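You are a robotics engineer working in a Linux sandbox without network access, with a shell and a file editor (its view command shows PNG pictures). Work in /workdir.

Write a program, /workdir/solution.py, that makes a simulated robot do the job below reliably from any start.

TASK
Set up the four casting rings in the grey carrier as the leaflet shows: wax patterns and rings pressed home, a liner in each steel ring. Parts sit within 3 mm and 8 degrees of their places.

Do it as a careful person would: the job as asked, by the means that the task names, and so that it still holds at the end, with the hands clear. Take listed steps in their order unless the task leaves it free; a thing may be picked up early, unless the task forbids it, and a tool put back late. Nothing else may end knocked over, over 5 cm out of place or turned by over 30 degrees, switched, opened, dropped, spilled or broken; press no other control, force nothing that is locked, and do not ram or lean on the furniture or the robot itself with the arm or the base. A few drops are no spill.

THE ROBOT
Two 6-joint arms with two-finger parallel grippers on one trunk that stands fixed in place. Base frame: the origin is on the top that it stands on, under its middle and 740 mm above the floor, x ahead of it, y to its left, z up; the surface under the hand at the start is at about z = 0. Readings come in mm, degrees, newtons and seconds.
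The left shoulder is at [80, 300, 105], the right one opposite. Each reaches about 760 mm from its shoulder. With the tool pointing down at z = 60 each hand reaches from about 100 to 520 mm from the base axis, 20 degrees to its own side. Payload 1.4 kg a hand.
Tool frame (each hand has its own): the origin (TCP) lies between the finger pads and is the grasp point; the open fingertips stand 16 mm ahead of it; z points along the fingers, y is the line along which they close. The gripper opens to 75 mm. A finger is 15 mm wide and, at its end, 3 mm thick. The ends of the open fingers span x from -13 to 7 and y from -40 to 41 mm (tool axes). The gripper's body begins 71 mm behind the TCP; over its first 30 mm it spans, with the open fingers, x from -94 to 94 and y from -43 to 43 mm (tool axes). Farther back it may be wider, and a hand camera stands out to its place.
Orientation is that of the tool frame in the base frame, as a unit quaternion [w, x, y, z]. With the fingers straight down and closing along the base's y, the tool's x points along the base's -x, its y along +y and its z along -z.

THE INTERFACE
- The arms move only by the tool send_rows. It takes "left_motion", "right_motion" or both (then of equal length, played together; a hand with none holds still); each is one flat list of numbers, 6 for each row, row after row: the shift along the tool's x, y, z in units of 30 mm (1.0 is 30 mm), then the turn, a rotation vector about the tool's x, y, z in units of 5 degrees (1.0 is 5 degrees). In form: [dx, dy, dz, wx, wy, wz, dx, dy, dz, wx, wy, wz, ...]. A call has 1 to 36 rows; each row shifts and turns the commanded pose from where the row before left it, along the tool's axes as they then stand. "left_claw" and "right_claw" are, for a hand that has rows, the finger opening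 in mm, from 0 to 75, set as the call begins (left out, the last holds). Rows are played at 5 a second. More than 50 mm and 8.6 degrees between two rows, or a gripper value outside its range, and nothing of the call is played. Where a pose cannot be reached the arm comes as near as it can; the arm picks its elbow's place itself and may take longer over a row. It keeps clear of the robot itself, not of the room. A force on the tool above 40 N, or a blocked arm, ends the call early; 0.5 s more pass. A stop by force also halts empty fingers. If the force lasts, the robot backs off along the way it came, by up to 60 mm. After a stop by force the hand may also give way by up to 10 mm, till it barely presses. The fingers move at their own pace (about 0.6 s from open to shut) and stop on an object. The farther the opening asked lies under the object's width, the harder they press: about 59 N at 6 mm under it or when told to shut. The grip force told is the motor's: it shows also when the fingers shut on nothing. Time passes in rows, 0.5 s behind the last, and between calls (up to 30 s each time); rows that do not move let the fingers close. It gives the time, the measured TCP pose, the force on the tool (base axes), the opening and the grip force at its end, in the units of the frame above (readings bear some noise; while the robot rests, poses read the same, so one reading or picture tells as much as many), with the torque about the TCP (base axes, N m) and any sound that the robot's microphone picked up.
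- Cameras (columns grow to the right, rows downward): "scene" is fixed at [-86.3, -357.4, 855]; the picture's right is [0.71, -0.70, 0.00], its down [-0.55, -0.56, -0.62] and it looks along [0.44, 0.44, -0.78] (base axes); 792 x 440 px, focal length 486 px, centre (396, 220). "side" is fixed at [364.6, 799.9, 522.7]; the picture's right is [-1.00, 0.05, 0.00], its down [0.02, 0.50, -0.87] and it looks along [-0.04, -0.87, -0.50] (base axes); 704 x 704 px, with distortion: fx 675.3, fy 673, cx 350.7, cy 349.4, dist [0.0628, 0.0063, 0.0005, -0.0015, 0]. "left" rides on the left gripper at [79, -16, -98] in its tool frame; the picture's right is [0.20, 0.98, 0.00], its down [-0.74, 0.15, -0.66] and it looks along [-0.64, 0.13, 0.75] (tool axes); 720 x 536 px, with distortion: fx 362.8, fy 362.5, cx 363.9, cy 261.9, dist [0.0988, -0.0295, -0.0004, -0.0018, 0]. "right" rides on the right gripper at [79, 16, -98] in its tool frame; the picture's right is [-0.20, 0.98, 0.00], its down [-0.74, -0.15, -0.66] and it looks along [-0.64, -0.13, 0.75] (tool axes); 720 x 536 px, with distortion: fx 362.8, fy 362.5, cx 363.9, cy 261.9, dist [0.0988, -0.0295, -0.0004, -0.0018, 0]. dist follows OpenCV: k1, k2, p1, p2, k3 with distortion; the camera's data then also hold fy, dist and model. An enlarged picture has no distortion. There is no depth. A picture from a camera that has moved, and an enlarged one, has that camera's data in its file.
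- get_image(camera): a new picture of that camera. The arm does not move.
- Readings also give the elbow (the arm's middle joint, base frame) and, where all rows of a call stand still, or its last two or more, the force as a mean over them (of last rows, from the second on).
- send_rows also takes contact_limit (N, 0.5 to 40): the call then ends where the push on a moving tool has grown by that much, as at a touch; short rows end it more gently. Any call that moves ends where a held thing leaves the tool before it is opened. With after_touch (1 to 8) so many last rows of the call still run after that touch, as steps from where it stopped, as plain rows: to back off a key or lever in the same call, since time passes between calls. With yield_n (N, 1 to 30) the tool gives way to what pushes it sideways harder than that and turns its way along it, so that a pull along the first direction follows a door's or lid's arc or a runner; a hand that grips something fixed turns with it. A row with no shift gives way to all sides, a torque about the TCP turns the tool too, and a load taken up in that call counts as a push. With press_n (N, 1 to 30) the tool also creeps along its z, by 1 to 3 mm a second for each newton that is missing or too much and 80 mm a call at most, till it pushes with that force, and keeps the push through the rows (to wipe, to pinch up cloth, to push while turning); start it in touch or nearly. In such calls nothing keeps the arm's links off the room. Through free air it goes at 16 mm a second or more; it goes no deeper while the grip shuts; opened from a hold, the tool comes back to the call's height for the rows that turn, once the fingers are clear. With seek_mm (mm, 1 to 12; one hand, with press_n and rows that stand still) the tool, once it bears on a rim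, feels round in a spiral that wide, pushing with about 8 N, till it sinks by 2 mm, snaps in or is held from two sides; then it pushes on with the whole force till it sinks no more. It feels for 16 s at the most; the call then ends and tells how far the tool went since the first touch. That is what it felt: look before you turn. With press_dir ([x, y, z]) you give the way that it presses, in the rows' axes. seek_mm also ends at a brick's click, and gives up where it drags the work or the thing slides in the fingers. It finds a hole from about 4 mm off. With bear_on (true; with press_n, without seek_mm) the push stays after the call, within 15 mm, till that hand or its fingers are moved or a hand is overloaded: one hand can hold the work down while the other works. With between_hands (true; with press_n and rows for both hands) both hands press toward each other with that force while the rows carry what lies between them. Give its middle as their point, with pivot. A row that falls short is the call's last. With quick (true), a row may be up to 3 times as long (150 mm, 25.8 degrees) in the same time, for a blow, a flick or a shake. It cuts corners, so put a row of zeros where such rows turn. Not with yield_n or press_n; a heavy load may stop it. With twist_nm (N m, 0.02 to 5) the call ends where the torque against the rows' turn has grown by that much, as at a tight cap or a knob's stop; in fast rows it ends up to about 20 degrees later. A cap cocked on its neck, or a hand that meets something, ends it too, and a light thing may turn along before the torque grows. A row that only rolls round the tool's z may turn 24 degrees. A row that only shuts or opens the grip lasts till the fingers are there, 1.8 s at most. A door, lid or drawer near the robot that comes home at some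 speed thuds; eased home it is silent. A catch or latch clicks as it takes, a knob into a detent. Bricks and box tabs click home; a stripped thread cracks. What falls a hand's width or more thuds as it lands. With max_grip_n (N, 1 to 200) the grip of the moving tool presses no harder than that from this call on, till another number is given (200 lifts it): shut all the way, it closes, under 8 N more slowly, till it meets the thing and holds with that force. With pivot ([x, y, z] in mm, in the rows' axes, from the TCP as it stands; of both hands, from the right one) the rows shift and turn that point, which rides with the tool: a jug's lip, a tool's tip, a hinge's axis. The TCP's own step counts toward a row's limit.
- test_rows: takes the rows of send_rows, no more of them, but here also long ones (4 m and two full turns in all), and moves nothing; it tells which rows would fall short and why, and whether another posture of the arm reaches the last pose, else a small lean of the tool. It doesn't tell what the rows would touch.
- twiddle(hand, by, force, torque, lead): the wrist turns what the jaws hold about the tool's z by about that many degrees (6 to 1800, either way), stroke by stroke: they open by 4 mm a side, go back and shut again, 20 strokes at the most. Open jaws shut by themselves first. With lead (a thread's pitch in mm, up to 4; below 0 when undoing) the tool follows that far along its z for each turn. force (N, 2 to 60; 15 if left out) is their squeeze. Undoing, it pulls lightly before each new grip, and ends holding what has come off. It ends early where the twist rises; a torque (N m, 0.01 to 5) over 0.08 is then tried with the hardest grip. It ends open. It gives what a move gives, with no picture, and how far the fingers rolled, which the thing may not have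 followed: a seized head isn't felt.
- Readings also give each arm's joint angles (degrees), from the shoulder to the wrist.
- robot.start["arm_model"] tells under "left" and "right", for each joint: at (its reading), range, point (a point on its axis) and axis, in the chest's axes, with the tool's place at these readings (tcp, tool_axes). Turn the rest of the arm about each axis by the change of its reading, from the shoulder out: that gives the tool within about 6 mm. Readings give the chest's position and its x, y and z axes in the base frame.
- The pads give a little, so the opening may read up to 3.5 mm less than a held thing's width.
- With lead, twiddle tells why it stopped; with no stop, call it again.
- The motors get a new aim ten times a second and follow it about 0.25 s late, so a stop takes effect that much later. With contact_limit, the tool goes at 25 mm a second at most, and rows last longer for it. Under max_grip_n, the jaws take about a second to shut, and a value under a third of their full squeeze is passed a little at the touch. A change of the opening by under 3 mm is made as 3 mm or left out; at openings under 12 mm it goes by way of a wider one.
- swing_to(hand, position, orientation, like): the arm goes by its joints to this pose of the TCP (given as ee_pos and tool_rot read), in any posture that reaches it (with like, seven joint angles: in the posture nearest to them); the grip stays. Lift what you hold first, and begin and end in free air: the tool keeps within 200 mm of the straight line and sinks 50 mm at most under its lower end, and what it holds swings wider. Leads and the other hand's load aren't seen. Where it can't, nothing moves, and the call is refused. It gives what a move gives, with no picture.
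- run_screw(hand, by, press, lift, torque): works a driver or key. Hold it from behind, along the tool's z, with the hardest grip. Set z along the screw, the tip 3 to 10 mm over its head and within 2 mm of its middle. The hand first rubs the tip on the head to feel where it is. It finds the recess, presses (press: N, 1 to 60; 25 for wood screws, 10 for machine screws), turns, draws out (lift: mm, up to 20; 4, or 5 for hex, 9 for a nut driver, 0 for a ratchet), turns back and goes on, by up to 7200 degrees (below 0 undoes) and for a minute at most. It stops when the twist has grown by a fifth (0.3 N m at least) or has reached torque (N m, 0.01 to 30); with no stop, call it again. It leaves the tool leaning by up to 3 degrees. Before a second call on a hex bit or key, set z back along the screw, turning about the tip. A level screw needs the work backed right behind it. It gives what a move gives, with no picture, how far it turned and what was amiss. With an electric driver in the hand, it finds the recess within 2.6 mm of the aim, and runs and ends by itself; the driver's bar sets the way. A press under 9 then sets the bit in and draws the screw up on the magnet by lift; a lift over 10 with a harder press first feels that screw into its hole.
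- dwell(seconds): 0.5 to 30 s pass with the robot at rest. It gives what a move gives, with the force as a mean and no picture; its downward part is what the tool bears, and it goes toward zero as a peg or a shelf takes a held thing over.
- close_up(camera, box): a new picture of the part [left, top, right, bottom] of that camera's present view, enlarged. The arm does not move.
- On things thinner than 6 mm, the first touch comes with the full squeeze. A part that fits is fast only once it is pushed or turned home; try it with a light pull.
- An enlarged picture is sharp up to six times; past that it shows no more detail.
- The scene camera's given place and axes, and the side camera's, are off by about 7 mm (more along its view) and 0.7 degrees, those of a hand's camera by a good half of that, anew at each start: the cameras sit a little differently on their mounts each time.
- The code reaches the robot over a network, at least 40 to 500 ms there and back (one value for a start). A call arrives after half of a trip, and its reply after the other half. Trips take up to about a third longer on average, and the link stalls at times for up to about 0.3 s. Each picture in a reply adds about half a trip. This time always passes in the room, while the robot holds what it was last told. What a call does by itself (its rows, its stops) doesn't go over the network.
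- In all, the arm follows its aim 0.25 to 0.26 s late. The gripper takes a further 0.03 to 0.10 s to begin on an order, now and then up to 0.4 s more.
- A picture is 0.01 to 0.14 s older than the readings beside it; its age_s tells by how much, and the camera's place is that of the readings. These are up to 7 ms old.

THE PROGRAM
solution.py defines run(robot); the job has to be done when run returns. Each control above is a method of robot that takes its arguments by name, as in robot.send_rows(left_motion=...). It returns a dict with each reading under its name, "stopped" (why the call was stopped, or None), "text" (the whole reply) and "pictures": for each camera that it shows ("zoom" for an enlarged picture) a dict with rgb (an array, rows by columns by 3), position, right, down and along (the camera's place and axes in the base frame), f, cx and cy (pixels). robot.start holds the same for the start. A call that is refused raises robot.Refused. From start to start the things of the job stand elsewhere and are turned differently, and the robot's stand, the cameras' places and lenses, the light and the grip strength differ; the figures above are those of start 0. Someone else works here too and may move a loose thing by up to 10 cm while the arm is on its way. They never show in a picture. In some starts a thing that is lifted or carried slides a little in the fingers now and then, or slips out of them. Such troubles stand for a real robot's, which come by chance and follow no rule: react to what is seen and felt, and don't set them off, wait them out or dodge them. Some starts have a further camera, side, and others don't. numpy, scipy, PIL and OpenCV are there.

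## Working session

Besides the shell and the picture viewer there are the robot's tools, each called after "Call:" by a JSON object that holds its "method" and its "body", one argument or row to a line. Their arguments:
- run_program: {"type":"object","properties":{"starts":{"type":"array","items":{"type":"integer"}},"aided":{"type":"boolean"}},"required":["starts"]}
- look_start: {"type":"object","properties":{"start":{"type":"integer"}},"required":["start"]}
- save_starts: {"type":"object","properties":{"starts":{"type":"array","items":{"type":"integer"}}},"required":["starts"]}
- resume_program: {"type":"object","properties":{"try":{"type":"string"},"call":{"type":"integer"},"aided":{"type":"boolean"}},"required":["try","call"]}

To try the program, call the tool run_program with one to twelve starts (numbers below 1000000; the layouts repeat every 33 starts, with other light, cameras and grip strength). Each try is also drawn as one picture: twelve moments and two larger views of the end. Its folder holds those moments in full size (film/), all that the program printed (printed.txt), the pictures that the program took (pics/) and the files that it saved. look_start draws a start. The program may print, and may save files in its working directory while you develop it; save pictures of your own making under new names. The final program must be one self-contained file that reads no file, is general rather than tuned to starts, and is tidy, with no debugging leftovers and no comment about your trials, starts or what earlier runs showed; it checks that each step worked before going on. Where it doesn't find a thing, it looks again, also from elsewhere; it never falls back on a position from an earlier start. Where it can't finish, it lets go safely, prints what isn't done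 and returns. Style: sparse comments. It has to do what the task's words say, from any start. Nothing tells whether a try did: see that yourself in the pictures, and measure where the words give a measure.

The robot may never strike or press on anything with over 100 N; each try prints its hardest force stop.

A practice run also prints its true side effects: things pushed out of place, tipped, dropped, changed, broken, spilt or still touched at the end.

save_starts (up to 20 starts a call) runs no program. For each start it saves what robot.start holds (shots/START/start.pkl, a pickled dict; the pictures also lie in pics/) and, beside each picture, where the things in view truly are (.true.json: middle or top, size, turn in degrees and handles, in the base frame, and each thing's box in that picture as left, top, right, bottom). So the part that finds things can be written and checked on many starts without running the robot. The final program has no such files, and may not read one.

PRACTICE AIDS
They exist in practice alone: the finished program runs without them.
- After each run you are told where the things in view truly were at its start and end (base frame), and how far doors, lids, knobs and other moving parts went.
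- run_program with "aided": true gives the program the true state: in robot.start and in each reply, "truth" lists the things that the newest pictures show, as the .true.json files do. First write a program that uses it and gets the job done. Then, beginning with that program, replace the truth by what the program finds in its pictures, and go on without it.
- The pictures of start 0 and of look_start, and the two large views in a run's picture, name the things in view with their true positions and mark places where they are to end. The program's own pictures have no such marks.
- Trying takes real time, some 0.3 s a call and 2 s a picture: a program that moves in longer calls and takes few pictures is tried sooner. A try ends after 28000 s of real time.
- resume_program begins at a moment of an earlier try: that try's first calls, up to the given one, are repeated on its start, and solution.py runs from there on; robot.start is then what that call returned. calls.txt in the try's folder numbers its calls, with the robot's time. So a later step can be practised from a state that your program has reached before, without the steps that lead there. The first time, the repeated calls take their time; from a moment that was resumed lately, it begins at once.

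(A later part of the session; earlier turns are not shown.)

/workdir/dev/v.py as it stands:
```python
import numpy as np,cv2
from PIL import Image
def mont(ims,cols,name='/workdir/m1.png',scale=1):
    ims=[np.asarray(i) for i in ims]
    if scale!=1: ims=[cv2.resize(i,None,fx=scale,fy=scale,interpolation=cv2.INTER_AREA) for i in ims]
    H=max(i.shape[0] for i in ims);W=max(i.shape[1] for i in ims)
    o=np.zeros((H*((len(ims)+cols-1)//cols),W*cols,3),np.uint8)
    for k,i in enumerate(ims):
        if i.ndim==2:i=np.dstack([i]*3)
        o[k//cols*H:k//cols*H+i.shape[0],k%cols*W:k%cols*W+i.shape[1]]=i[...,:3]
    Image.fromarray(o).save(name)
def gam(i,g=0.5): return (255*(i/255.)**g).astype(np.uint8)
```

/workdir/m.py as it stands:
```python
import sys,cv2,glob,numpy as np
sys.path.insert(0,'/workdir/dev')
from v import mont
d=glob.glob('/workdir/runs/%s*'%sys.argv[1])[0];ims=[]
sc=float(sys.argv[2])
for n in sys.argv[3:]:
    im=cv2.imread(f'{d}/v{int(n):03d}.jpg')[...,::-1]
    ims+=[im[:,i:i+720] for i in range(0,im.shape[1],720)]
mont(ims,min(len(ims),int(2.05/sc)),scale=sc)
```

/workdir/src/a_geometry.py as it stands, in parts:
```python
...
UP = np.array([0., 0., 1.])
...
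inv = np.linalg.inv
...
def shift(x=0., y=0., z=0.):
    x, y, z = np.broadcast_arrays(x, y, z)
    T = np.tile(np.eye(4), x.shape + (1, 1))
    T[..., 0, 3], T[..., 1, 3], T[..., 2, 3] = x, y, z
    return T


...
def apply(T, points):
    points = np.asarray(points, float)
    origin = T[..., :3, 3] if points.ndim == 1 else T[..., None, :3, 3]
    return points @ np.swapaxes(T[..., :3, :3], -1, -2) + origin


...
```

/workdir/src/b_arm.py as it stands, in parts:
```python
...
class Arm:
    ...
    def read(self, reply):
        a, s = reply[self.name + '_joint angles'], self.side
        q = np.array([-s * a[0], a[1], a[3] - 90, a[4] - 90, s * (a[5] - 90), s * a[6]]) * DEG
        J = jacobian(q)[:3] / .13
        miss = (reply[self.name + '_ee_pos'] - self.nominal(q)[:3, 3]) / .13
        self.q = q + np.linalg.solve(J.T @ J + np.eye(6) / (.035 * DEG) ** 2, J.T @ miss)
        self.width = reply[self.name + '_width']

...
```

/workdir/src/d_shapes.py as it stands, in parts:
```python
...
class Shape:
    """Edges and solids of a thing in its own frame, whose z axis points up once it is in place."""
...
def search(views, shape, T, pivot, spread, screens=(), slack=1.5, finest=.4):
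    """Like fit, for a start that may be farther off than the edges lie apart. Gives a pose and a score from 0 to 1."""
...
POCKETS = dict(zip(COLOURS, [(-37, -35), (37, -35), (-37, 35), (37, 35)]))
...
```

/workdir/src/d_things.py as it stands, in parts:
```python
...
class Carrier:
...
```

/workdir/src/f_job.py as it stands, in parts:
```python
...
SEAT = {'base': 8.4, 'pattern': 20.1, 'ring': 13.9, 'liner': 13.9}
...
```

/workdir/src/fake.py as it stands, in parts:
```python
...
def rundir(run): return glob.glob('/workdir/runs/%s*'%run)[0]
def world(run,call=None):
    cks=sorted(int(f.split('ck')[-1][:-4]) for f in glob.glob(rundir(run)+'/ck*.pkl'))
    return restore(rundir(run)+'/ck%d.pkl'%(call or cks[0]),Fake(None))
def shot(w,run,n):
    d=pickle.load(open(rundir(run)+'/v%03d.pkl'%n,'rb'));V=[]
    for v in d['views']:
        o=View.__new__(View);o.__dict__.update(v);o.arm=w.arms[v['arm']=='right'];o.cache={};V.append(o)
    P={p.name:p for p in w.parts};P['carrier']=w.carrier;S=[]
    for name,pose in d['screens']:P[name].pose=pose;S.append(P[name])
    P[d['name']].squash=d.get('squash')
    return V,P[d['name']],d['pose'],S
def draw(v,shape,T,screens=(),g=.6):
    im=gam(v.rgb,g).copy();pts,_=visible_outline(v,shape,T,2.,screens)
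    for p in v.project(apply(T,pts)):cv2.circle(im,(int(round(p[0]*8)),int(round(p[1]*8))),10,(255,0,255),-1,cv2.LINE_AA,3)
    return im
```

```bash
cd /workdir; cat > t18.py <<'E'
import re,glob,sys
import numpy as np
for f in sorted(glob.glob('runs/03[3-4]*/log.txt')):
    cur=None;last=None
    for l in open(f):
        if '=====' in l:
            cur=l.split('===== ')[1].split(' t=')[0]
        elif ' held share' in l: last=l.split('share')[1].strip()
        elif 'lowered' in l: low=l.split('lowered')[1].strip()
        elif 'off hover' in l: oh=l.split('hover')[1].strip()
        elif 'seen at' in l and sys.argv[1] in cur: print(f[5:16],cur[:5],oh,'low',low,'held',last,l.split('seen at')[1].strip())
E
python3 t18.py base
```

```text
033_start34 red s [-0.3  0.3 -0.8  0.3  0.5  0. ] low -0.19 [ 0.6  0.7 -5.2] held 0.71 [-1.   0.1 -0.1 -0.2  7.1  0.8] [ 0.4  1.5 -4.5] 7.74
033_start34 yello [-0.5  0.6 -1.3  0.1  0.1  0. ] low 0.64 [ 0.   0.9 -4.4] held 0.76 [-0.7  0.  -0.4  0.2  5.7  0.6] [-0.4  1.3 -3.8] 6.13
033_start34 blue  [ 0.4  0.1  0.1 -0.5 -0.   0. ] low -0.14 [-0.5  0.6 -5.1] held 0.85 [-0.   0.   0.  -0.2 -0.   0.3] [-0.4  0.6 -4.9] 1.2
033_start35 red s [-0.2 -0.1 -0.1  0.1 -0.  -0. ] low 0.66 [-1.8 -0.  -4.3] held 0.78 [-0.6 -0.   0.1 -0.1  3.9  0.7] [-1.8 -0.3 -4.7] 4.02
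033_start35 green [-0.3 -0.3 -0.5  0.3  0.2  0. ] low -0.14 [ 0.5 -0.2 -5.1] held 0.78 [-1.   0.  -0.8  0.5  6.2  1.6] [ 0.3 -0.4 -4. ] 6.03
033_start35 yello [0.2 0.2 0.5 0.  0.1 0. ] low 0.05 [-1.2 -0.2 -4.9] held 0.83 [-0.7 -0.   0.2 -0.4  5.3  0.7] [-1.8 -0.6 -4.9] 6.13
033_start35 blue  [-0.2 -0.2 -1.  -0.1 -0.   0. ] low 0.51 [-0.6 -0.1 -4.5] held 0.84 [-0.4 -0.  -0.1 -0.1  3.9  0.7] [-0.5 -0.4 -5.3] 4.43
033_start43 red s [-0.7 -0.6 -0.8  0.2 -0.2  0. ] low -0.57 [-1.8  1.  -5.6] held 0.77 [-0.4  0.   0.1 -0.2  1.3  0.6] [-1.4  1.2 -5.6] 1.55
033_start43 green [-0.2  0.9 -0.8  0.4 -0.   0. ] low 0.03 [ 0.9  1.2 -5. ] held 0.72 [-0.3  0.   0.   0.   2.6  0.1] [ 0.3  0.9 -4.8] 3.49
033_start43 yello [0.1 0.3 0.2 0.1 0.  0. ] low 0.7 [-0.   1.1 -4.3] held 0.86 [-0.5 -0.  -0.1 -0.7  4.6  0.3] [-0.8  0.7 -4.6] 5.21
033_start43 blue  [-0.1 -0.2  0.5 -0.  -0.5  0. ] low -1.54 [-0.8  1.  -6.5] held 0.83 [-0.5 -0.2 -2.1 -1.8  3.7  0.2] [-1.1  1.4 -5.5] 4.87
033_start58 red s [-0.2  0.3  0.7 -0.5 -0.4 -0. ] low 0.58 [ 0.1  2.2 -4.4] held 0.63 [-0.2 -0.1 -0.2 -0.4  5.7  0.6] [-0.1  0.6 -3.8] 6.69
033_start58 green [-0.4 -0.5 -0.4  0.2 -0.1 -0. ] low -0.5 [-1.5 -1.6 -5.5] held 0.74 [ 0.1 -0.  -0.1 -0.3  0.1  0.7] [-1.2 -1.9 -4.9] 1.32
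033_start58 yello [-0.5 -0.5 -1.3  0.1 -0.  -0. ] low 0.33 [-0.5  0.3 -4.7] held 0.77 [-0.7 -0.  -0.3  0.7  5.6  0. ] [-0.8 -0.3 -3.7] 5.77
033_start58 blue  [-0.2  0.2 -1.1 -0.1  0.2 -0. ] low -0.12 [-1.4 -0.7 -5.1] held 0.78 [-0.5  0.  -0.1 -0.2  4.2 -0.7] [-1.6  0.1 -4.3] 4.66
034_start67 red s [-0.7 -0.2 -1.3  0.  -0.2  0. ] low -0.36 [-0.7  0.1 -5.4] held 0.78 [-0.9 -0.  -1.1  0.7  6.5  0.6] [-0.6  0.7 -4. ] 6.8
034_start67 green [-0.   0.5 -1.6  0.1  0.8  0. ] low 1.07 [-0.3  0.8 -3.9] held 0.76 [-1.4  0.1  0.3  0.3  7.3  0. ] [-0.3  1.2 -3.5] 8.17
034_start67 yello [-0.5 -0.2 -0.3 -0.  -0.2  0. ] low 0.14 [-1.1  1.  -4.9] held 0.80 [-1.2  0.  -0.3  0.8  5.8  0.6] [-1.2  1.  -4.8] 6.58
034_start67 blue  [-0.3  0.  -1.7 -0.   0.1  0. ] low -0.5 [ 0.2 -0.1 -5.5] held 0.83 [-0.7  0.  -0.1 -0.   4.8  2.1] [-0.5  0.2 -4.9] 5.14
034_start68 red s [-0.2  0.2  0.3  0.3 -0.1 -0. ] low 0.34 [-1.5 -0.6 -4.7] held 0.70 [-0.1  0.   0.   0.   0.   0.6] [-1.5 -0.4 -4.8] 0.86
034_start68 green [ 0.1  0.6 -0.6 -0.1 -0.1  0. ] low 0.17 [-1.   1.2 -4.8] held 0.76 [-0.7  0.  -0.1 -0.4  5.2 -0.5] [-1.7  0.  -4.9] 5.3
034_start68 yello [-0.3  0.3  0.9  0.   0.2 -0. ] low 0.64 [ 0.1  0.4 -4.4] held 0.81 [-0.5 -0.1 -0.1 -0.6  4.4 -0.1] [-0.6 -0.1 -4.1] 5.04
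034_start68 blue  [-0.3 -1.  -1.3 -0.3 -0.1  0. ] low 0.18 [-1.3  1.  -4.8] held 0.80 [-0.6 -0.  -0.8 -0.2  4.6  0.3] [-1.6  0.3 -4.6] 5.38
034_start70 red s [ 0.2 -0.3  0.7 -0.1  0.1  0. ] low 0.15 [ 0.2  0.4 -4.9] held 0.73 [-1.6  0.2  0.5  0.8  8.3  0.9] [-1.   0.9 -4.1] 9.19
034_start70 red s [-0.2  0.3 -0.9  0.2  0.1  0. ] low -0.13 [-0.3  0.5 -5.1] held 0.82 [-1.2  0.1 -0.1  0.3  7.3  0.4] [-0.9  0.6 -4.6] 8.05
034_start70 green [ 0.1  0.3  0.3 -0.1 -0.5  0. ] low -1.93 [-1.4  0.1 -6.9] held 0.76 [-0.  -0.1 -1.6  0.  -0.7  0.3] [-0.6  0.3 -5. ] 0.27
034_start70 yello [ 0.3  0.4 -0.5  0.3 -0.1 -0. ] low 0.98 [ 0.1 -0.9 -4. ] held 0.88 [ 0.  -0.  -0.   0.4  0.2 -1.4] [ 1.5 -0.8 -3.2] 1.61
034_start70 blue  [-0.3  0.5 -2.8  0.3  0.3  0. ] low -0.68 [-1.5  0.3 -5.7] held 0.81 [-0.6 -0.  -0.2  0.   5.2  0.7] [-1.9  1.1 -4.3] 6.03
034_start73 red s [-0.3 -0.   0.   0.1 -0.4  0. ] low -0.05 [-0.3 -0.3 -5. ] held 0.76 [-1.1  0.   0.1 -0.2  7.7  0.9] [-0.5  0.4 -4.6] 7.83
034_start73 green [ 0.4  0.1 -0.3  0.1 -0.2  0. ] low -0.69 [-0.8  0.7 -5.7] held 0.72 [ 0.1 -0.  -0.2  0.3  0.1  0.5] [-0.8  0.5 -5.6] 0.67
034_start73 yello [-0.2 -0.2  0.7 -0.3  0.1  0. ] low -1.1 [-1.7  1.2 -6.1] held 0.77 [ 0.1 -0.  -0.1 -0.1  0.3  0.5] [-1.6  1.1 -5.6] 0.95
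034_start73 blue  [-0.2  0.5 -0.5 -0.3  0.1 -0. ] low -2.15 [-0.3 -1.  -7.1] held 0.85 [-0.6  0.1 -1.2  0.2  4.6 -1. ] [-0.5 -0.3 -4.7] 4.96
034_start76 red s [ 0.4 -0.9 -1.9 -0.2 -0.2  0. ] low 0.48 [-0.6  0.2 -4.5] held 0.76 [-1.2  0.1 -0.9  0.8  8.1  0.9] [-1.2  1.1 -4. ] 9.25
034_start76 green [ 0.7  0.8  2.   0.4 -0.7  0. ] low -1.16 [-0.4  0.7 -6.2] held 0.67 [-0.7 -0.  -1.   1.7  1.4 -1. ] [-0.3  0.4 -5. ] 2.75
034_start76 yello [ 0.1 -0.4  0.5 -0.2  0.1  0. ] low -1.01 [-0.5  1.4 -6. ] held 0.77 [ 0.  -0.  -0.3  0.3 -0.7  0.2] [-0.9  0.4 -6. ] 0.3
034_start76 blue  [ 0.6  0.5  1.9  0.2 -0.6  0. ] low -0.16 [-0.2  1.3 -5.2] held 0.79 [-0.5  0.   0.1  0.1  4.2  0.8] [-0.8  1.  -5.8] 4.28
034_start91 red s [ 0.3  0.1 -0.7  0.1  0.5 -0. ] low 0.19 [-1.7  1.2 -4.8] held 0.74 [-1.5  0.  -0.6  1.4  7.  -0.8] [-1.3  0.1 -3.2] 7.81
034_start91 green [-0.6 -0.2 -1.2  0.  -0.2 -0. ] low 0.36 [-0.7  0.1 -4.6] held 0.81 [-0.2 -0.2 -0.6 -0.7  6.7  0.7] [-0.3 -1.4 -3.6] 6.84
034_start91 yello [-0.9  0.3 -2.1  0.3  0.6 -0. ] low -0.15 [ 0.1  0.1 -5.1] held 0.84 [-0.6 -0.  -0.5  0.3  5.5  0.7] [-0.7 -0.6 -4.6] 6.22
034_start91 blue  [-0.3  0.1 -0.2 -0.2  0.4 -0. ] low 0.29 [-2.   0.  -4.7] held 0.82 [-0.8  0.1 -0.2  0.7  4.7  1.2] [-2.9  0.8 -3.9] 5.74
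```

```bash
cd /workdir; python3 t18.py liner | cut -c1-220; awk -F'[][]' '$2>=1345 && $2<=1390' runs/034_start67/log.txt | cut -c1-200
```

```text
033_start34 large [ 0.3  0.  -0.2 -0.2  0.8 -0. ] low 0.39 [0.2 0.7 0.4] held 0.65 [ 0.   0.1 -0.2  0.  -0.2  0. ] [0.5 0.5 0.7] 0.59
033_start34 large [ 0.2 -0.1  1.6 -0.5  1.4 -0. ] low -1.22 [ 0.3  0.4 -1.2] held 0.60 [-0.   0.1 -0.5  0.   0.6 -0. ] [ 0.1 -0.1 -1.2] 2.5
033_start35 small [-0.1  0.4 -0.6 -0.1 -0.9  0. ] low -2.51 [-0.8 -0.5 -2.5] held 0.75 [ 0.  -0.1  0.1 -0.   0.1 -0. ] [-0.8 -0.1 -2.8] 0.36
033_start35 small [-0.5  0.5 -0.3 -0.9  2.1  0. ] low 0.61 [1.5 0.3 0.6] held 0.69 [-0.  -0.  -0.  -0.2 -0.3 -0.1] [ 1.4 -0.1  0.2] 2.25
033_start35 small [-0.9  0.  -2.3  0.3  0.4  0. ] low -2.12 [-0.   0.3 -2.1] held 0.78 [-0.1 -0.   0.1  0.6  0.8 -0.6] [-0.  -0.  -2.2] 1.49
033_start43 large [ 2.  -0.1 -3.   0.4 -1.1  0. ] low -0.04 [ 0.2  0.1 -0. ] held 0.69 [ 0.1  0.3 -0.2 -0.3  0.   0.5] [-0.7  0.6 -0.1] 1.31
033_start43 large [-0.8 -0.3  4.8  1.2 -0.4  0. ] low 0.66 [1.2 0.2 0.7] held 0.68 [-0.   0.1 -0.1  0.   0.1 -0.2] [1.  0.5 0.8] 1.42
033_start43 large [-0.1 -0.2 -0.5 -0.9 -0.9  0. ] low -1.68 [-0.5 -0.3 -1.7] held 0.72 [ 0.1  0.2 -0.1 -0.6  0.2 -0.8] [-0.3 -0.5 -1.6] 1.77
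033_start58 small [ 0.1  0.5  0.2  0.7  1.4 -0. ] low -0.86 [-0.9 -0.3 -0.9] held 0.62 [-0.2 -0.1 -0.2  0.   0.8 -0.3] [-0.8 -0.4 -0.4] 2.6
033_start58 small [-0.2  0.5  1.3  0.3 -0.2 -0. ] low -0.01 [-1.3  0.1 -0. ] held 0.63 [-0.2 -0.   0.  -0.1  0.4 -0.4] [-0.9 -0.3  0.3] 0.58
033_start58 small [ 0.1  0.1  0.3  0.7  1.9 -0. ] low -0.33 [-1.  -0.3 -0.3] held 0.67 [-0.1  0.   0.6  0.5  1.  -0.4] [-0.8 -0.8 -0.7] 3.17
033_start58 small [ 0.3  0.  -0.5 -0.6  0.5 -0. ] low -0.39 [-0.3  0.2 -0.4] held 0.64 [ 0.2 -0.4 -0.5 -0.   0.2 -0.4] [-0.  -0.4  0.1] 0.86
034_start67 small [-0.1 -0.  -1.6  1.1  1.2 -0. ] low -1.88 [-0.4 -0.7 -1.9] held 0.71 [-0.  -0.  -0.2  0.  -0.5 -0. ] [-0.3 -0.8 -1.7] 1.21
034_start67 small [ 0.2 -0.2 -1.4  0.5  0.5 -0. ] low -0.14 [-0.   0.7 -0.1] held 0.66 [ 1.6  0.4 -3.2  0.2 -1.8 -0. ] [-0.3 -0.1  2.5] 1.22
034_start67 small [-0.3  0.1 -0.4  0.3 -0.7  0. ] low 0.61 [-0.1 -0.3  0.6] held 0.70 [ 0.1 -0.  -0.2  0.  -0.1  0. ] [-0.2 -0.1  0.8] 0.44
034_start67 large [-0.3 -0.2 -1.7  0.1 -0.2 -0. ] low -3.37 [ 0.4  0.3 -3.4] held 0.68 [-0.   0.1 -1.5  2.2  1.7  0.9] [ 0.7 -1.8 -2.3] 2.55
034_start67 large [ 0.6  0.1  0.4  0.6 -0.2 -0. ] low -0.65 [-0.8  1.4 -0.7] held 0.67 [-0.   0.1 -0.5 -0.5 -1.5 -0.9] [-0.8  1.9 -0.6] 1.51
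034_start67 large [ 0.3 -0.   0.3  0.5 -0.1 -0. ] low -2.72 [-0.4 -0.2 -2.7] held 0.66 [ 0.1 -0.  -0.2  0.1 -0.   0.9] [-0.5 -0.1 -2.7] 0.9
034_start67 small [-0.1  0.1 -0.8  0.3 -0.4 -0. ] low 0.66 [-0.3 -0.1  0.7] held 0.85 [-0.1 -0.1  0.1 -2.   0.1 -3.5] [-0.3  0.   0.6] 0.28
034_start68 small [-0.3  0.5 -1.1 -0.7  0.3  0. ] low 0.44 [-0.5 -0.2  0.4] held 0.68 [ 0.  -0.1  0.   0.1  0.1 -0.1] [-0.4 -0.3  0.5] 1.14
034_start68 large [ 0.5  0.1  0.9 -0.5  1.1  0. ] low 0.46 [-0.1  0.1  0.5] held 0.58 [ 1.1  0.1  0.3 -0.3 -0.6  0.8] [-0.1  0.1  0.7] 1.36
034_start70 small [ 0.6  0.1  1.1 -0.4 -1.8  0. ] low -0.46 [ 0.4  1.1 -0.5] held 0.71 [-0.   0.   0.   1.2 -0.1  4.6] [ 0.4  1.  -0.5] 1.73
034_start70 small [ 1.2  0.1 -4.5 -1.4 -1.6  0. ] low -0.47 [ 1.  -2.  -0.5] held 0.66 [-0.3  0.2  0.2  0.3 -1.2  0.3] [ 2.1 -2.9 -0.5] 0.74
034_start70 small [ 0.   0.2 -0.1 -0.4  1.6  0. ] low -0.32 [-1.3  1.1 -0.3] held 0.68 [ 0.1  0.  -0.2  0.1 -0.1  0.3] [-1.2  1.2 -0.2] 1.76
034_start70 small [-0.3  0.3  0.7 -0.1 -0.1  0. ] low -1.73 [-0.  -0.6 -1.7] held 0.67 [-0.4 -0.4  0.5  0.4  0.   0.1] [-0.3 -1.1 -2. ] 0.59
034_start70 small [ 0.5 -0.3  1.2  0.1  2.2  0. ] low -0.05 [-0.4  0.7 -0. ] held 0.69 [ 0.2 -0.1 -0.2 -0.2  0.1  0.4] [-0.3  0.8 -0. ] 2.62
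034_start70 large [-0.6 -0.  -1.5  0.4  0.3  0. ] low 0.46 [-0.3  0.8  0.5] held 0.57 [ 0.3 -0.3 -0.7 -0.4 -0.4 -0.9] [-0.4  0.3  0.5] 0.8
034_start70 large [-0.2  0.2  0.8 -1.1 -0.6  0. ] low -1.11 [ 2.1  0.2 -1.1] held 0.64 [-0.2  0.1 -0.5 -0.7  5.1 -0. ] [-1.5  0.9 -0.2] 4.29
034_start70 large [ 0.1  0.2 -0.5 -1.2  1.6  0. ] low -1.29 [ 0.4 -0.6 -1.3] held 0.65 [ 0.  -0.1 -0.4 -0.2 -0.4 -0.2] [ 0.3 -0.8 -1.2] 1.86
034_start70 large [-0.   0.2 -1.7  2.   0.9  0. ] low -0.32 [ 0.3 -0.4 -0.3] held 0.64 [ 0.  -0.1  0.1 -0.3  0.2 -0.4] [ 0.2 -0.2 -0.5] 1.99
034_start73 small [-0.  -0.3  0.1  0.1 -0.1 -0. ] low -1.29 [-0.4  1.2 -1.3] held 0.72 [ 0.   0.1 -0.1 -0.5 -0.2 -1.2] [ 0.3  0.7 -1.1] 0.48
034_start73 small [ 0.3  0.1  1.7 -0.   0.2 -0. ] low -2.44 [-0.7 -1.  -2.4] held 0.72 [ 0.1  0.2 -0.2 -0.5 -0.2 -0.7] [-0.5 -0.5 -1.8] 0.77
034_start73 large [-0.3  0.3  1.8  1.3 -1.  -0. ] low -1.59 [-0.2  0.5 -1.6] held 0.71 [ 0.1 -0.   0.  -0.1  0.2 -0.1] [-0.5  0.2 -1.9] 1.31
034_start91 small [-0.5  0.1  0.3  1.4  1.  -0. ] low -0.9 [-0.8  1.2 -0.9] held 0.68 [-0.2  0.   0.4 -0.   0.3 -0.2] [-0.5  0.7 -1.1] 1.37
034_start91 small [-0.  -0.4 -1.3 -0.2  0.9 -0. ] low -0.59 [ 0.4 -0.4 -0.6] held 0.69 [0.  0.  0.  0.7 0.2 2.7] [ 0.  -0.2 -0.8] 0.96
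034_start91 large [-1.3  0.6 -2.9 -1.1  0.3 -0. ] low 0.61 [0.6 0.1 0.6] held 0.72 [-0.1  0.   0.  -0.2 -0.2 -1.1] [0.6 0.7 0.9] 2.23
034_start91 large [ 0.2  0.4  0.5 -1.4 -0.3 -0. ] low -0.34 [-1.3 -0.  -0.3] held 0.75 [ 0.5 -0.2 -0.9  0.1  0.  -1.7] [-1.2 -0.5  0. ] 1.25
034_start91 large [-0.3 -0.3  2.3 -1.1 -0.3 -0. ] low -0.03 [-0.4 -0.9 -0. ] held 0.65 [ 0.4 -0.3 -1.3  0.1  0.  -0. ] [-0.2 -0.9  0.3] 0.42
034_start91 large [ 0.4  0.1  0.8  0.   0.1 -0. ] low -0.3 [ 0.2  0.7 -0.3] held 0.79 [ 0.3 -0.1 -0.7 -0.  -0.1  0. ] [ 0.2  0.6 -0.2] 0.33
[1346] #262 anchor share 0.75 [-1.4 -0.2  0.7]
[1346] #263 held share 0.75 [-1.3 -0.3  2.5 -0.1  1.3  0. ]
[1346] off hover [ 2.1  2.4  2.   1.6  0.5 -0. ]
[1351] #264 anchor share 0.73 [-1.3  0.2  1.1]
[1351] #265 held share 0.71 [-0.1 -0.   0.3 -0.   0.1  0.1]
[1351] off hover [-0.1 -0.  -1.6  1.1  1.2 -0. ]
[1352] lowered -1.88 [-0.4 -0.7 -1.9]
[1353] #266 anchor share 0.65 [-1.3  0.7  1. ]
[1353] #267 held share 0.71 [-0.  -0.  -0.2  0.  -0.5 -0. ]
[1353] seen at [-0.3 -0.8 -1.7] 1.21
[1356] #268 anchor share 0.70 [-1.8  0.9  1. ]
[1356] #269 held share 0.77 [-0.1 -0.   0.5 -0.1  0.6 -0. ]
[1356] off hover [-5.5 -1.9  2.9  1.9  1.9 -0. ]
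[1366] #270 anchor share 0.72 [-1.8  0.4  1.1]
[1366] #271 held share 0.75 [-0.1 -0.   0.3 -0.   0.2 -0. ]
[1366] off hover [ 0.2 -0.2 -1.4  0.5  0.5 -0. ]
[1367] lowered -0.14 [-0.   0.7 -0.1]
[1368] #272 anchor share 0.72 [-2.   0.3  1.1]
[1368] #273 held share 0.66 [ 1.6  0.4 -3.2  0.2 -1.8 -0. ]
[1368] seen at [-0.3 -0.1  2.5] 1.22
[1374] refused left hand would fall short: row 17 (row 17: joint 4 at its end (1 is at the shoulder); short by 11.0 mm and 2.0 degrees; another posture of the arm reaches the last pose) [ 55.3 -24.3  
[1379] #274 anchor share 0.65 [-1.   1.2  1.3]
[1379] lined 85 [-0.1 -0.1]
[1379] #275 review share 0.60 [-2.8 -1.6 47.3] 20.23 [19.5 59.9]
[1382] #276 anchor share 0.74 [ 0.6  0.9 -0.4]
[1385] #277 anchor share 0.69 [-1.9  0.9  1.4]
[1385] lined 142 [-0.1 -0.1]
[1385] #278 review share 0.58 [-0.7 -1.2 50.2] 19.08 [18.9 57.9]
[1385] lined 142 [-0.1 -0.1]
[1385] #279 review share 0.58 [-0.7 -1.2 50.2] 19.08 [15.2 57.9]
[1385] SETBACK small ring liner it does not stand in its place
[1389] ===== small ring liner t=2549 cpu=420 rss=500
```

```bash
cd /workdir; awk -F'[][]' '$2>=470 && $2<=662' runs/034_start67/log.txt | cut -c1-170; echo; awk -F'[][]' '$2>=625 && $2<=735' runs/034_start91/log.txt | cut -c1-170
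```

```text
[472] #95 pregrasp share 0.54
[476] grasp miss True [-0.2  0.2 -0.4 -0.  -0.1  1.2] 0.41
[478] width 19.2 19.55
[485] set down -0.29
[496] #96 inspect share 0.63 [350. -70.   4.] 86.3
[496] plan green wax pattern worth 16.3 right tilt 30 roll 0 False Grip(height=32, girth=19.548000000000002, opening=37.548) 0
[499] #97 pregrasp share 0.60
[503] grasp miss True [ 0.2  0.3 -0.5 -0.   0.3  1.8] 0.32
[505] width 19.2 19.55
[507] fitting 15.0 tilt 57
[511] witness [-10.8 147.7  97.4] 0.64
[512] #98 anchor share 0.36 [0. 0. 0.]
[513] #99 anchor share 0.89 [-0.   1.1  0.1]
[513] SETBACK green wax pattern the hand does not see its place
[526] set down 1.54
[531] ===== green wax pattern t=1127 cpu=199 rss=485
[537] #100 inspect share 0.03 [327.2 -37.7   6.8] 81.54
[537] #101 around share 0.12 0.04 [ 338.1 -100.6   29.6] 41.13 15.5
[537] #102 around share 0.12 0.04 [ 355.1 -101.7   23.8] 39.67 9.48
[537] #103 around share 0.12 0.04 [ 331.5 -106.9   16.2] 29.71 0.29
[594] carrier [206.2  23.1] 0.86
[594] carrier [206.3  23.2] 0.84
[594] found [('green wax pattern', array([ 351. , -115. ,    2.6]), 3), ('large steel ring', array([ 310.1, -133.7,   27.7]), 3)]
[600] #104 inspect share 0.64 [ 349.6 -117.3    4. ] 85.46
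[600] #105 neighbour share 0.79 [ 310.5 -133.7   27.7] 0.59
[600] plan green wax pattern worth 7.5 right tilt 0 roll 0 True Grip(height=32, girth=19.548000000000002, opening=37.548) 0
[603] #106 pregrasp share 0.59
[607] grasp miss True [ 0.2  0.   0.  -0.3  0.1  1.9] -0.02
[609] width 19.2 19.55
[616] set down -0.15
[625] #107 inspect share 0.76 [370.9 -69.4   4.6] 86.17
[625] plan green wax pattern worth 17.1 left tilt 42 roll 0 False Grip(height=32, girth=19.548000000000002, opening=37.548) 0
[632] #108 pregrasp share 0.48
[637] grasp miss True [ 0.9  0.4 -1.2 -0.2 -0.1 -0.8] 0.27
[639] width 18.7 19.55
[641] fitting 15.0 tilt 45
[645] witness [-166.9  -73.2  119.4] 0.55
[646] #109 anchor share 0.85 [-0.   0.4  0.1]
[647] #110 anchor share 0.90 [-0.7  1.7 -0.1]
[647] #111 held share 0.56 [-0.5  0.9  0.7  1.4 -0.3  5.9]
[650] #112 anchor share 0.85 [-0.9  0.9 -0.1]
[651] #113 anchor share 0.88 [-0.6  1.6 -0.1]
[651] #114 held share 0.60 [-0.4 -0.1 -0.1 -0.2 -0.1  0.6]
[651] off hover [ 3.4  2.2  0.6 -0.1 -0.   0. ]
[656] #115 anchor share 0.86 [-0.8  0.7  0.1]
[657] #116 anchor share 0.87 [-0.6  1.6  0.1]
[657] #117 held share 0.61 [-0.3  0.2  0.4  0.1 -0.6 -0.2]
[657] off hover [-0.4 -0.2 -1.  -0.8 -0.2  0. ]
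[658] !! send_rows stopped in row 3 (left hand): the held thing left the tool; the commanded pose is now the measured one []
[658] short ["left joints allow a turn about the tool's z of: [210.0, -30.0]", 'stopped in row 3 (left hand): the held thing left the tool; the commanded pose is now the 
[660] SETBACK green wax pattern stopped in row 3 (left hand): the held thing left the tool; the commanded pose is now the measured one

[625] touch -0.68 [ 1.   0.8 -0.2]
[626]    force [ 0.4 -1.1  5.7] [ 2.  -0.6  1. ]
[628] !! send_rows None ['heard: snap']
[628]    force [-0.5 -0.1 12.5] [ 2.2 -0.8 -0.7]
[633] ===== green wax pattern t=1176 cpu=225 rss=514
[639] #133 inspect share 0.64 [411.9 652.8   3. ] 87.06
[639] plan green wax pattern worth 0.2 left tilt 33 roll -13 False Grip(height=32, girth=19.548000000000002, opening=37.548) 0
[642] #134 pregrasp share 0.58
[647] grasp miss True [-0.6 -0.8  0.2  0.3 -0.7 -2.4] 0.42
[649] width 0.0 19.55
[649] SETBACK green wax pattern the grip missed it
[654] ===== green wax pattern t=1206 cpu=229 rss=514
[660] #135 inspect share 0.52 [406.8 659.1   1.8] 85.85
[660] #136 around share 0.74 0.04 [407.2 659.4   2.9] 86.26 -1.1
[660] #137 around share 0.30 0.04 [417.7 660.6   0.4] 93.15 -10.38
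[660] #138 around share 0.72 0.04 [407.2 659.4   2.9] 86.19 -1.47
[660] #139 around share 0.12 0.04 [365.7 587.3  61.1] 48.08 48.4
[660] #140 around share 0.12 0.04 [375.4 601.8  48. ] 111.45 35.12
[660] plan green wax pattern worth 15.0 left tilt 30 roll 0 True Grip(height=32, girth=19.548000000000002, opening=37.548) 0
[663] #141 pregrasp share 0.60
[670] grasp miss True [ 0.5 -0.   0.3 -1.1  0.5 -3.8] -0.58
[672] width 19.2 19.55
[679] set down 0.24
[688] #142 inspect share 0.68 [356.4 564.4   3.1] 86.5
[688] plan green wax pattern worth 19.9 left tilt 34 roll 0 False Grip(height=32, girth=19.548000000000002, opening=37.548) 0
[691] #143 pregrasp share 0.52
[698] grasp miss True [ 0.8 -0.2 -1.3 -0.4  1.2  2.5] 0.57
[700] width 18.8 19.55
[702] fitting 14.01 tilt 53
[710] witness [ -38.8 -214.8   88.8] 0.31
[711] #144 anchor share 0.81 [ 0.6 -1.7 -0.1]
[712] #145 anchor share 0.86 [-0.9 -1.9  0.4]
[712] #146 held share 0.59 [-0.6  1.   0.1 -0.5  0.5  1. ]
[715] #147 anchor share 0.78 [ 0.8 -1.9  0.1]
[716] #148 anchor share 0.85 [-1.  -1.7  0.4]
[716] #149 held share 0.60 [ 0.1  0.1  0.1  0.   0.  -0.3]
[716] off hover [-1.1 -0.2  2.6 -0.5  0.8 -0.1]
[718] #150 anchor share 0.79 [ 1.4 -1.4  0.2]
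[719] #151 anchor share 0.85 [-1.  -1.8  0.4]
[719] #152 held share 0.57 [ 0.1 -0.  -0.   0.2  0.1 -0.4]
[719] off hover [ 0.7  0.7  0.8 -0.7  0.5 -0.1]
[720] #153 anchor share 0.80 [ 1.4 -1.6  0.2]
[721] #154 anchor share 0.84 [-1.  -2.   0.2]
[721] #155 held share 0.57 [ 0.1 -0.  -0.1  0.1 -0.  -0.2]
[721] off hover [ 0.8  0.8  0.9 -0.7  0.6 -0.1]
[722] #156 anchor share 0.80 [ 1.5 -1.5  0.5]
[723] #157 anchor share 0.85 [-1.  -2.1 -0. ]
[723] #158 held share 0.59 [-0.  -0.   0.   0.2 -0.  -0. ]
[723] off hover [ 0.8  0.9  0.6 -0.7  0.6 -0.1]
[727] #159 anchor share 0.79 [ 1.4 -1.5  0.2]
[728] #160 anchor share 0.83 [-1.1 -2.   0.4]
[728] #161 held share 0.59 [-0.2  0.   0.2  0.4 -0.2  0.2]
[728] off hover [-0.6 -0.2 -0.6 -0.4 -1.3 -0.1]
[731] !! send_rows stopped in row 3 (left hand): the held thing left the tool; the commanded pose is now the measured one []
[731] short ["left joints allow a turn about the tool's z of: [190.0, -10.0]", 'stopped in row 3 (left hand): the held thing left the tool; the commanded pose is now the 
[733] SETBACK green wax pattern stopped in row 3 (left hand): the held thing left the tool; the commanded pose is now the measured one
```

```bash
cd /workdir; awk -F'[][]' '$2>=661 && $2<=760' runs/034_start67/log.txt | cut -c1-170 | head -24; echo; awk -F'[][]' '$2>=734 && $2<=830' runs/034_start91/log.txt | cut -c1-170 | head -24; python3 m.py 034_start67 0.5 117 118 119
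```

```text
[671] set down 2.14
[676] ===== yellow wax pattern t=1413 cpu=256 rss=500
[682] #118 inspect share 0.64 [214.4 178.6   6.3] 77.03
[682] plan yellow wax pattern worth 15.0 left tilt 15 roll 0 True Grip(height=32, girth=21.858, opening=39.858000000000004) 0
[685] #119 pregrasp share 0.62
[695] grasp miss True [ 0.4  0.2 -0.7  0.4 -0.1 -2.9] 0.82
[697] width 21.1 21.86
[704] set down 0.44
[715] #120 inspect share 0.73 [243.2 180.2   6. ] 77.15
[715] plan yellow wax pattern worth 20.0 left tilt 15 roll 0 False Grip(height=32, girth=21.858, opening=39.858000000000004) 0
[718] #121 pregrasp share 0.61
[724] grasp miss True [-0.5  1.4 -1.  -0.2  0.1  2.9] 0.83
[726] width 21.1 21.86
[728] fitting 14.64 tilt 61
[732] witness [ -41.  -164.6   59.8] 0.2
[733] #122 anchor share 0.87 [-1.1  1.6 -0.6]
[734] #123 anchor share 0.91 [-2.4  0.7 -0.1]
[734] #124 held share 0.60 [ 1.1  1.   0.1  0.5  0.5 -4.9]
[737] #125 anchor share 0.83 [-1.6  1.7 -0.8]
[738] #126 anchor share 0.88 [-2.3  0.7 -0.2]
[738] #127 held share 0.63 [-0.1 -0.   0.1 -0.3  0.   0.1]
[738] off hover [-1.5 -1.3  1.1 -0.5  0.4  0. ]
[740] #128 anchor share 0.84 [-1.1  1.3 -0.2]
[741] #129 anchor share 0.88 [-2.4  0.6 -0. ]

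[746] set down -0.77
[757] ===== yellow wax pattern t=1413 cpu=266 rss=514
[763] #162 inspect share 0.68 [126.3 672.9   5.8] 76.5
[763] plan yellow wax pattern worth 14.9 left tilt 15 roll 0 False Grip(height=32, girth=21.858, opening=39.858000000000004) 0
[766] #163 pregrasp share 0.60
[771] grasp miss True [ 0.8 -0.7  0.4  0.3 -0.6  0.8] -0.22
[773] width 21.1 21.86
[775] fitting 15.0 tilt 62
[781] witness [ -78.6 -331.9  146.2] -0.48
[782] #164 anchor share 0.86 [-0.7 -1.1 -0.5]
[783] #165 anchor share 0.88 [-3.5 -1.  -0.4]
[783] #166 held share 0.60 [-0.3  0.8  0.7  0.1 -0.1 -0.8]
[786] #167 anchor share 0.86 [-1.3 -1.2 -0.7]
[787] #168 anchor share 0.86 [-3.6 -1.2 -0.3]
[787] #169 held share 0.63 [-0.1 -0.   0.2 -0.  -0.2  0. ]
[787] off hover [ 0.2  1.5  3.6 -0.1  0.  -0. ]
[792] #170 anchor share 0.87 [-0.4 -1.3 -0.1]
[793] #171 anchor share 0.86 [-3.7 -1.   0.3]
[793] #172 held share 0.57 [ 0.3 -0.1 -0.5 -0.   0.   0.1]
[793] off hover [-0.6 -0.3  1.7  0.2  0.2 -0. ]
[795] #173 anchor share 0.86 [-0.4 -1.5 -0.3]
[796] #174 anchor share 0.85 [-3.9 -0.8  0.3]
[796] #175 held share 0.60 [ 0.  -0.1 -0.1 -0.  -0.1  0.1]
[796] off hover [ 0.5  0.6  1.   0.5  0.4 -0. ]
```

```bash
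cd /workdir; grep -A7 -E '===== green wax' runs/034_start67/log.txt | tail -12 | cut -c1-170; grep -A7 -E '===== green wax' runs/034_start91/log.txt | tail -10 | cut -c1-170; grep -h "left the tool" runs/0[23]*/log.txt | grep '!!' | wc -l; for f in runs/0[23]*/log.txt; do grep -B2 -A4 '!!.*left the tool' $f | grep -v short | cut -c1-130 | sed "s|^|${f:5:11} |"; done | head -100
```

```text
[594] carrier [206.2  23.1] 0.86
[594] carrier [206.3  23.2] 0.84
[594] found [('green wax pattern', array([ 351. , -115. ,    2.6]), 3), ('large steel ring', array([ 310.1, -133.7,   27.7]), 3)]
--
[839] ===== green wax pattern t=1710 cpu=304 rss=500
[845] #157 inspect share 0.60 [372.4 -72.1   4.9] 85.65
[845] plan green wax pattern worth 15.0 right tilt 15 roll 0 True Grip(height=32, girth=19.548000000000002, opening=37.548) 0
[848] #158 pregrasp share 0.63
[852] grasp miss True [-0.6 -0.   0.  -0.8  0.  -1.7] 0.12
[854] width 19.2 19.55
[862] set down -0.36
[873] #159 inspect share 0.57 [265.  145.5   4. ] 85.12
[660] plan green wax pattern worth 15.0 left tilt 30 roll 0 True Grip(height=32, girth=19.548000000000002, opening=37.548) 0
--
[925] ===== green wax pattern t=1786 cpu=353 rss=514
[931] #211 inspect share 0.52 [357.6 573.    3.9] 86.69
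[931] #212 around share 0.73 0.04 [358.2 573.1   3.5] 86.31 -0.53
[931] #213 around share 0.73 0.04 [358.2 573.1   3.6] 86.37 -0.47
[931] #214 around share 0.73 0.04 [358.2 573.1   3.6] 86.26 -0.41
[931] #215 around share 0.30 0.04 [361.5 562.3  10.6] 10.22 -7.16
[931] plan green wax pattern worth 14.6 left tilt 15 roll 0 True Grip(height=32, girth=19.548000000000002, opening=37.548) 0
[934] #216 pregrasp share 0.60
7
028_start0/ [1031]    force [-3.2  1.6 21.9] [-15.7  -2.3  -1.5]
028_start0/ [1033]    force [-1.6  2.9 26.7] [-17.8  -3.3  -7.1]
028_start0/ [1034] !! send_rows stopped in row 6 (right hand): the held thing left the tool; the commanded pose is now the measured one []
028_start0/ [1036] SETBACK green silicone ring stopped in row 6 (right hand): the held thing left the tool; the commanded pose is now the meas
028_start0/ [1038] ===== green silicone ring t=1040
028_start0/ [1041] #154 anchor share 0.49 [-2.9 -3.3  2.7]
028_start0/ --
028_start0/ [1474] grasp miss True [-0.1  0.2  0.  -0.   0.1  2.8] -0.01
028_start0/ [1476] width 44.8 45.4
028_start0/ [1478] !! send_rows stopped in row 5 (right hand): the held thing left the tool; the commanded pose is now the measured one []
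028_start0/ [1480] SETBACK large ring liner stopped in row 5 (right hand): the held thing left the tool; the commanded pose is now the measure
028_start0/ [1482] ===== large ring liner t=1707
028_start0/ [1541] carrier [263.3  17.6] 0.79
033_start34 [221] #18 held share 0.87 [-0.4  0.4  0.6  0.1 -0.1  1.1]
033_start34 [221] fitting 15.0 tilt 15
033_start34 [223] !! send_rows stopped in row 29 (left hand): the held thing left the tool; the commanded pose is now the measured one []
033_start34 [225] SETBACK green sprue base stopped in row 29 (left hand): the held thing left the tool; the commanded pose is now the measured
033_start34 [227] ===== yellow sprue base t=564
033_start34 [235] #19 inspect share 0.91 [362.6 320.   11.5] 0.27
033_start34 --
033_start34 [545] width 19.2 19.55
033_start34 [547] fitting 15.0 tilt 57
033_start34 [549] !! send_rows stopped in row 10 (right hand): the held thing left the tool; the commanded pose is now the measured one []
033_start34 [551] SETBACK green wax pattern stopped in row 10 (right hand): the held thing left the tool; the commanded pose is now the measur
033_start34 [553] ===== yellow wax pattern t=1037
033_start34 [559] #83 inspect share 0.53 [214.3 178.9   5.7] 77.79
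034_start67 [657] #117 held share 0.61 [-0.3  0.2  0.4  0.1 -0.6 -0.2]
034_start67 [657] off hover [-0.4 -0.2 -1.  -0.8 -0.2  0. ]
034_start67 [658] !! send_rows stopped in row 3 (left hand): the held thing left the tool; the commanded pose is now the measured one []
034_start67 [660] SETBACK green wax pattern stopped in row 3 (left hand): the held thing left the tool; the commanded pose is now the measured
034_start67 [671] set down 2.14
034_start67 [676] ===== yellow wax pattern t=1413 cpu=256 rss=500
034_start73 [811] grasp miss True [ 0.  -0.4  1.3  0.9  0.1  1.2] -1.29
034_start73 [813] width 34.3 40.0
034_start73 [815] !! send_rows stopped in row 6 (right hand): the held thing left the tool; the commanded pose is now the measured one []
034_start73 [817] SETBACK green silicone ring stopped in row 6 (right hand): the held thing left the tool; the commanded pose is now the measu
034_start73 [819] ===== green silicone ring t=1682 cpu=292 rss=494
034_start73 [825] #174 inspect share 0.06 [ 210.6 -255.    25.4] 1.47
034_start91 [728] #161 held share 0.59 [-0.2  0.   0.2  0.4 -0.2  0.2]
034_start91 [728] off hover [-0.6 -0.2 -0.6 -0.4 -1.3 -0.1]
034_start91 [731] !! send_rows stopped in row 3 (left hand): the held thing left the tool; the commanded pose is now the measured one []
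034_start91 [733] SETBACK green wax pattern stopped in row 3 (left hand): the held thing left the tool; the commanded pose is now the measured
034_start91 [746] set down -0.77
034_start91 [757] ===== yellow wax pattern t=1413 cpu=266 rss=514
```

```bash
cd /workdir; grep -B3 "does not see its place" runs/03*/log.txt | grep anchor | cut -c1-150; cat > t19.py <<'E'
import glob,re,numpy as np
# anchor scores by kind, own view first
for f in sorted(glob.glob('runs/03[3-4]*/log.txt')):
    cur=None;lo=[]
    for l in open(f):
        if '=====' in l: cur=l.split('===== ')[1].split(' t=')[0]
        m=re.search(r'#(\d+) anchor share ([\d.]+)',l)
        if m and float(m.group(2))<.55: lo.append('%s:%s:%s'%(m.group(1),cur.split()[-1][:3],m.group(2)))
    print(f[5:16],' '.join(lo))
E
python3 t19.py
```

```text
runs/034_start67/log.txt-[512] #98 anchor share 0.36 [0. 0. 0.]
runs/034_start67/log.txt-[513] #99 anchor share 0.89 [-0.   1.1  0.1]
runs/034_start76/log.txt-[551] #118 anchor share 0.18 [0. 0. 0.]
runs/034_start76/log.txt-[552] #119 anchor share 0.89 [-3.8  2.  -0.2]
runs/034_start76/log.txt-[596] #122 anchor share 0.35 [0. 0. 0.]
runs/034_start76/log.txt-[597] #123 anchor share 0.89 [-2.8  1.2 -0.7]
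033_start34 41:bas:0.53 43:bas:0.54 45:bas:0.54 121:pat:0.42
033_start35 93:pat:0.44 155:rin:0.39 158:rin:0.51 161:rin:0.52 164:rin:0.46 167:rin:0.53 170:rin:0.53 173:rin:0.53 176:rin:0.51 179:rin:0.49 182:rin:0.51 185:rin:0.53 188:rin:0.54 191:rin:0.47 192:rin:0.44
033_start43 73:pat:0.43 103:pat:0.49 124:pat:0.48 127:pat:0.38 130:pat:0.41 133:pat:0.46 142:pat:0.41 145:pat:0.41 148:pat:0.41 151:pat:0.41 257:rin:0.37 258:rin:0.52 286:rin:0.54 288:rin:0.51 333:rin:0.49
033_start58 183:rin:0.51 222:rin:0.49 225:rin:0.54 243:rin:0.54 323:lin:0.43 325:lin:0.25 326:lin:0.54
034_start67 98:pat:0.36 209:rin:0.00 212:rin:0.00 215:rin:0.00
034_start68 136:pat:0.50 154:pat:0.44 172:pat:0.34 308:rin:0.41 309:rin:0.48 332:rin:0.48 382:rin:0.52 411:lin:0.00 414:lin:0.49
034_start70 226:rin:0.23 229:rin:0.00 232:rin:0.00
034_start73 
034_start76 93:pat:0.36 105:pat:0.49 118:pat:0.18 122:pat:0.35 126:pat:0.50 276:pat:0.36 285:pat:0.37 291:pat:0.32 303:pat:0.33 309:pat:0.36 312:pat:0.35 315:pat:0.32 318:pat:0.36 321:pat:0.35 330:pat:0.28 339:pat:0.44 361:pat:0.43 379:pat:0.42 382:pat:0.04 443:pat:0.40
034_start91 258:rin:0.54 276:rin:0.45 291:rin:0.51 293:rin:0.52
```

```bash
cd /workdir; cat > t20.py <<'E'
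exec(open('/workdir/src/fake.py').read())
def assembly(w):
    rims=[(*POCKETS[p.pocket], SEAT[p.kind]+z, r) for p in w.parts if p.done and p.kind in ('base','ring') for _,_,z,r in p.shape.circles if z==p.shape.walls[0][3]]
    return Shape(circles=Carrier.shape.circles[4:]+rims, lines=Carrier.shape.lines)
ims=[]
for run,ck,ns in (('034_start67',None,[98,109,209]),('034_start76',None,[118,122,126,276,291,330,382])):
    cks=sorted(int(f.split('ck')[-1][:-4]) for f in glob.glob(rundir(run)+'/ck*.pkl'))
    log=open(rundir(run)+'/log.txt').read()
    for n in ns:
        import re
        call=int(re.search(r'\[(\d+)\] #%d '%n,log).group(1))
        w=world(run,max(c for c in cks if c<call))
        V,holder,pose,S=shot(w,run,n);v=V[0]
        mouth=holder.pose[:3,3]+22*UP
        T,sc=search([v],assembly(w),w.carrier.pose,shift(*mouth),[2,2,2,.005,.005,.005],S+[holder],2.)
        print(run,n,re.search(r'#%d anchor (.*)'%n,log).group(1),'| %.2f'%sc,apply(T@inv(w.carrier.pose),mouth)-mouth)
        ims.append(draw(v,assembly(w),T,S+[holder]))
mont(ims,4,scale=.5)
E
python3 t20.py
```

```text
034_start67 98 share 0.36 [0. 0. 0.] | 0.73 [ 1.99  1.17 -0.81]
034_start67 109 share 0.85 [-0.   0.4  0.1] | 0.69 [-0.11  0.27 -0.4 ]
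034_start67 209 share 0.00 [-1.8 -0.  -0.7] | 0.73 [-2.01  0.37  0.45]
034_start76 118 share 0.18 [0. 0. 0.] | 0.74 [-0.5  -5.67 -2.7 ]
034_start76 122 share 0.35 [0. 0. 0.] | 0.73 [-2.15 -3.35 -0.87]
034_start76 126 share 0.50 [ 0.   1.9 -1.4] | 0.67 [-1.48 -0.3  -1.28]
034_start76 276 share 0.36 [ 0.8  3.1 -0.9] | 0.83 [ 0.13  2.06 -0.31]
034_start76 291 share 0.32 [ 1.1  3.7 -1.4] | 0.83 [-0.42  2.06 -0.25]
034_start76 330 share 0.28 [-0.4  2.3 -0. ] | 0.69 [-1.63  2.62 -1.78]
034_start76 382 share 0.04 [-0.7 -3.6 -2.3] | 0.28 [-2.38 -4.38 -2.35]
```

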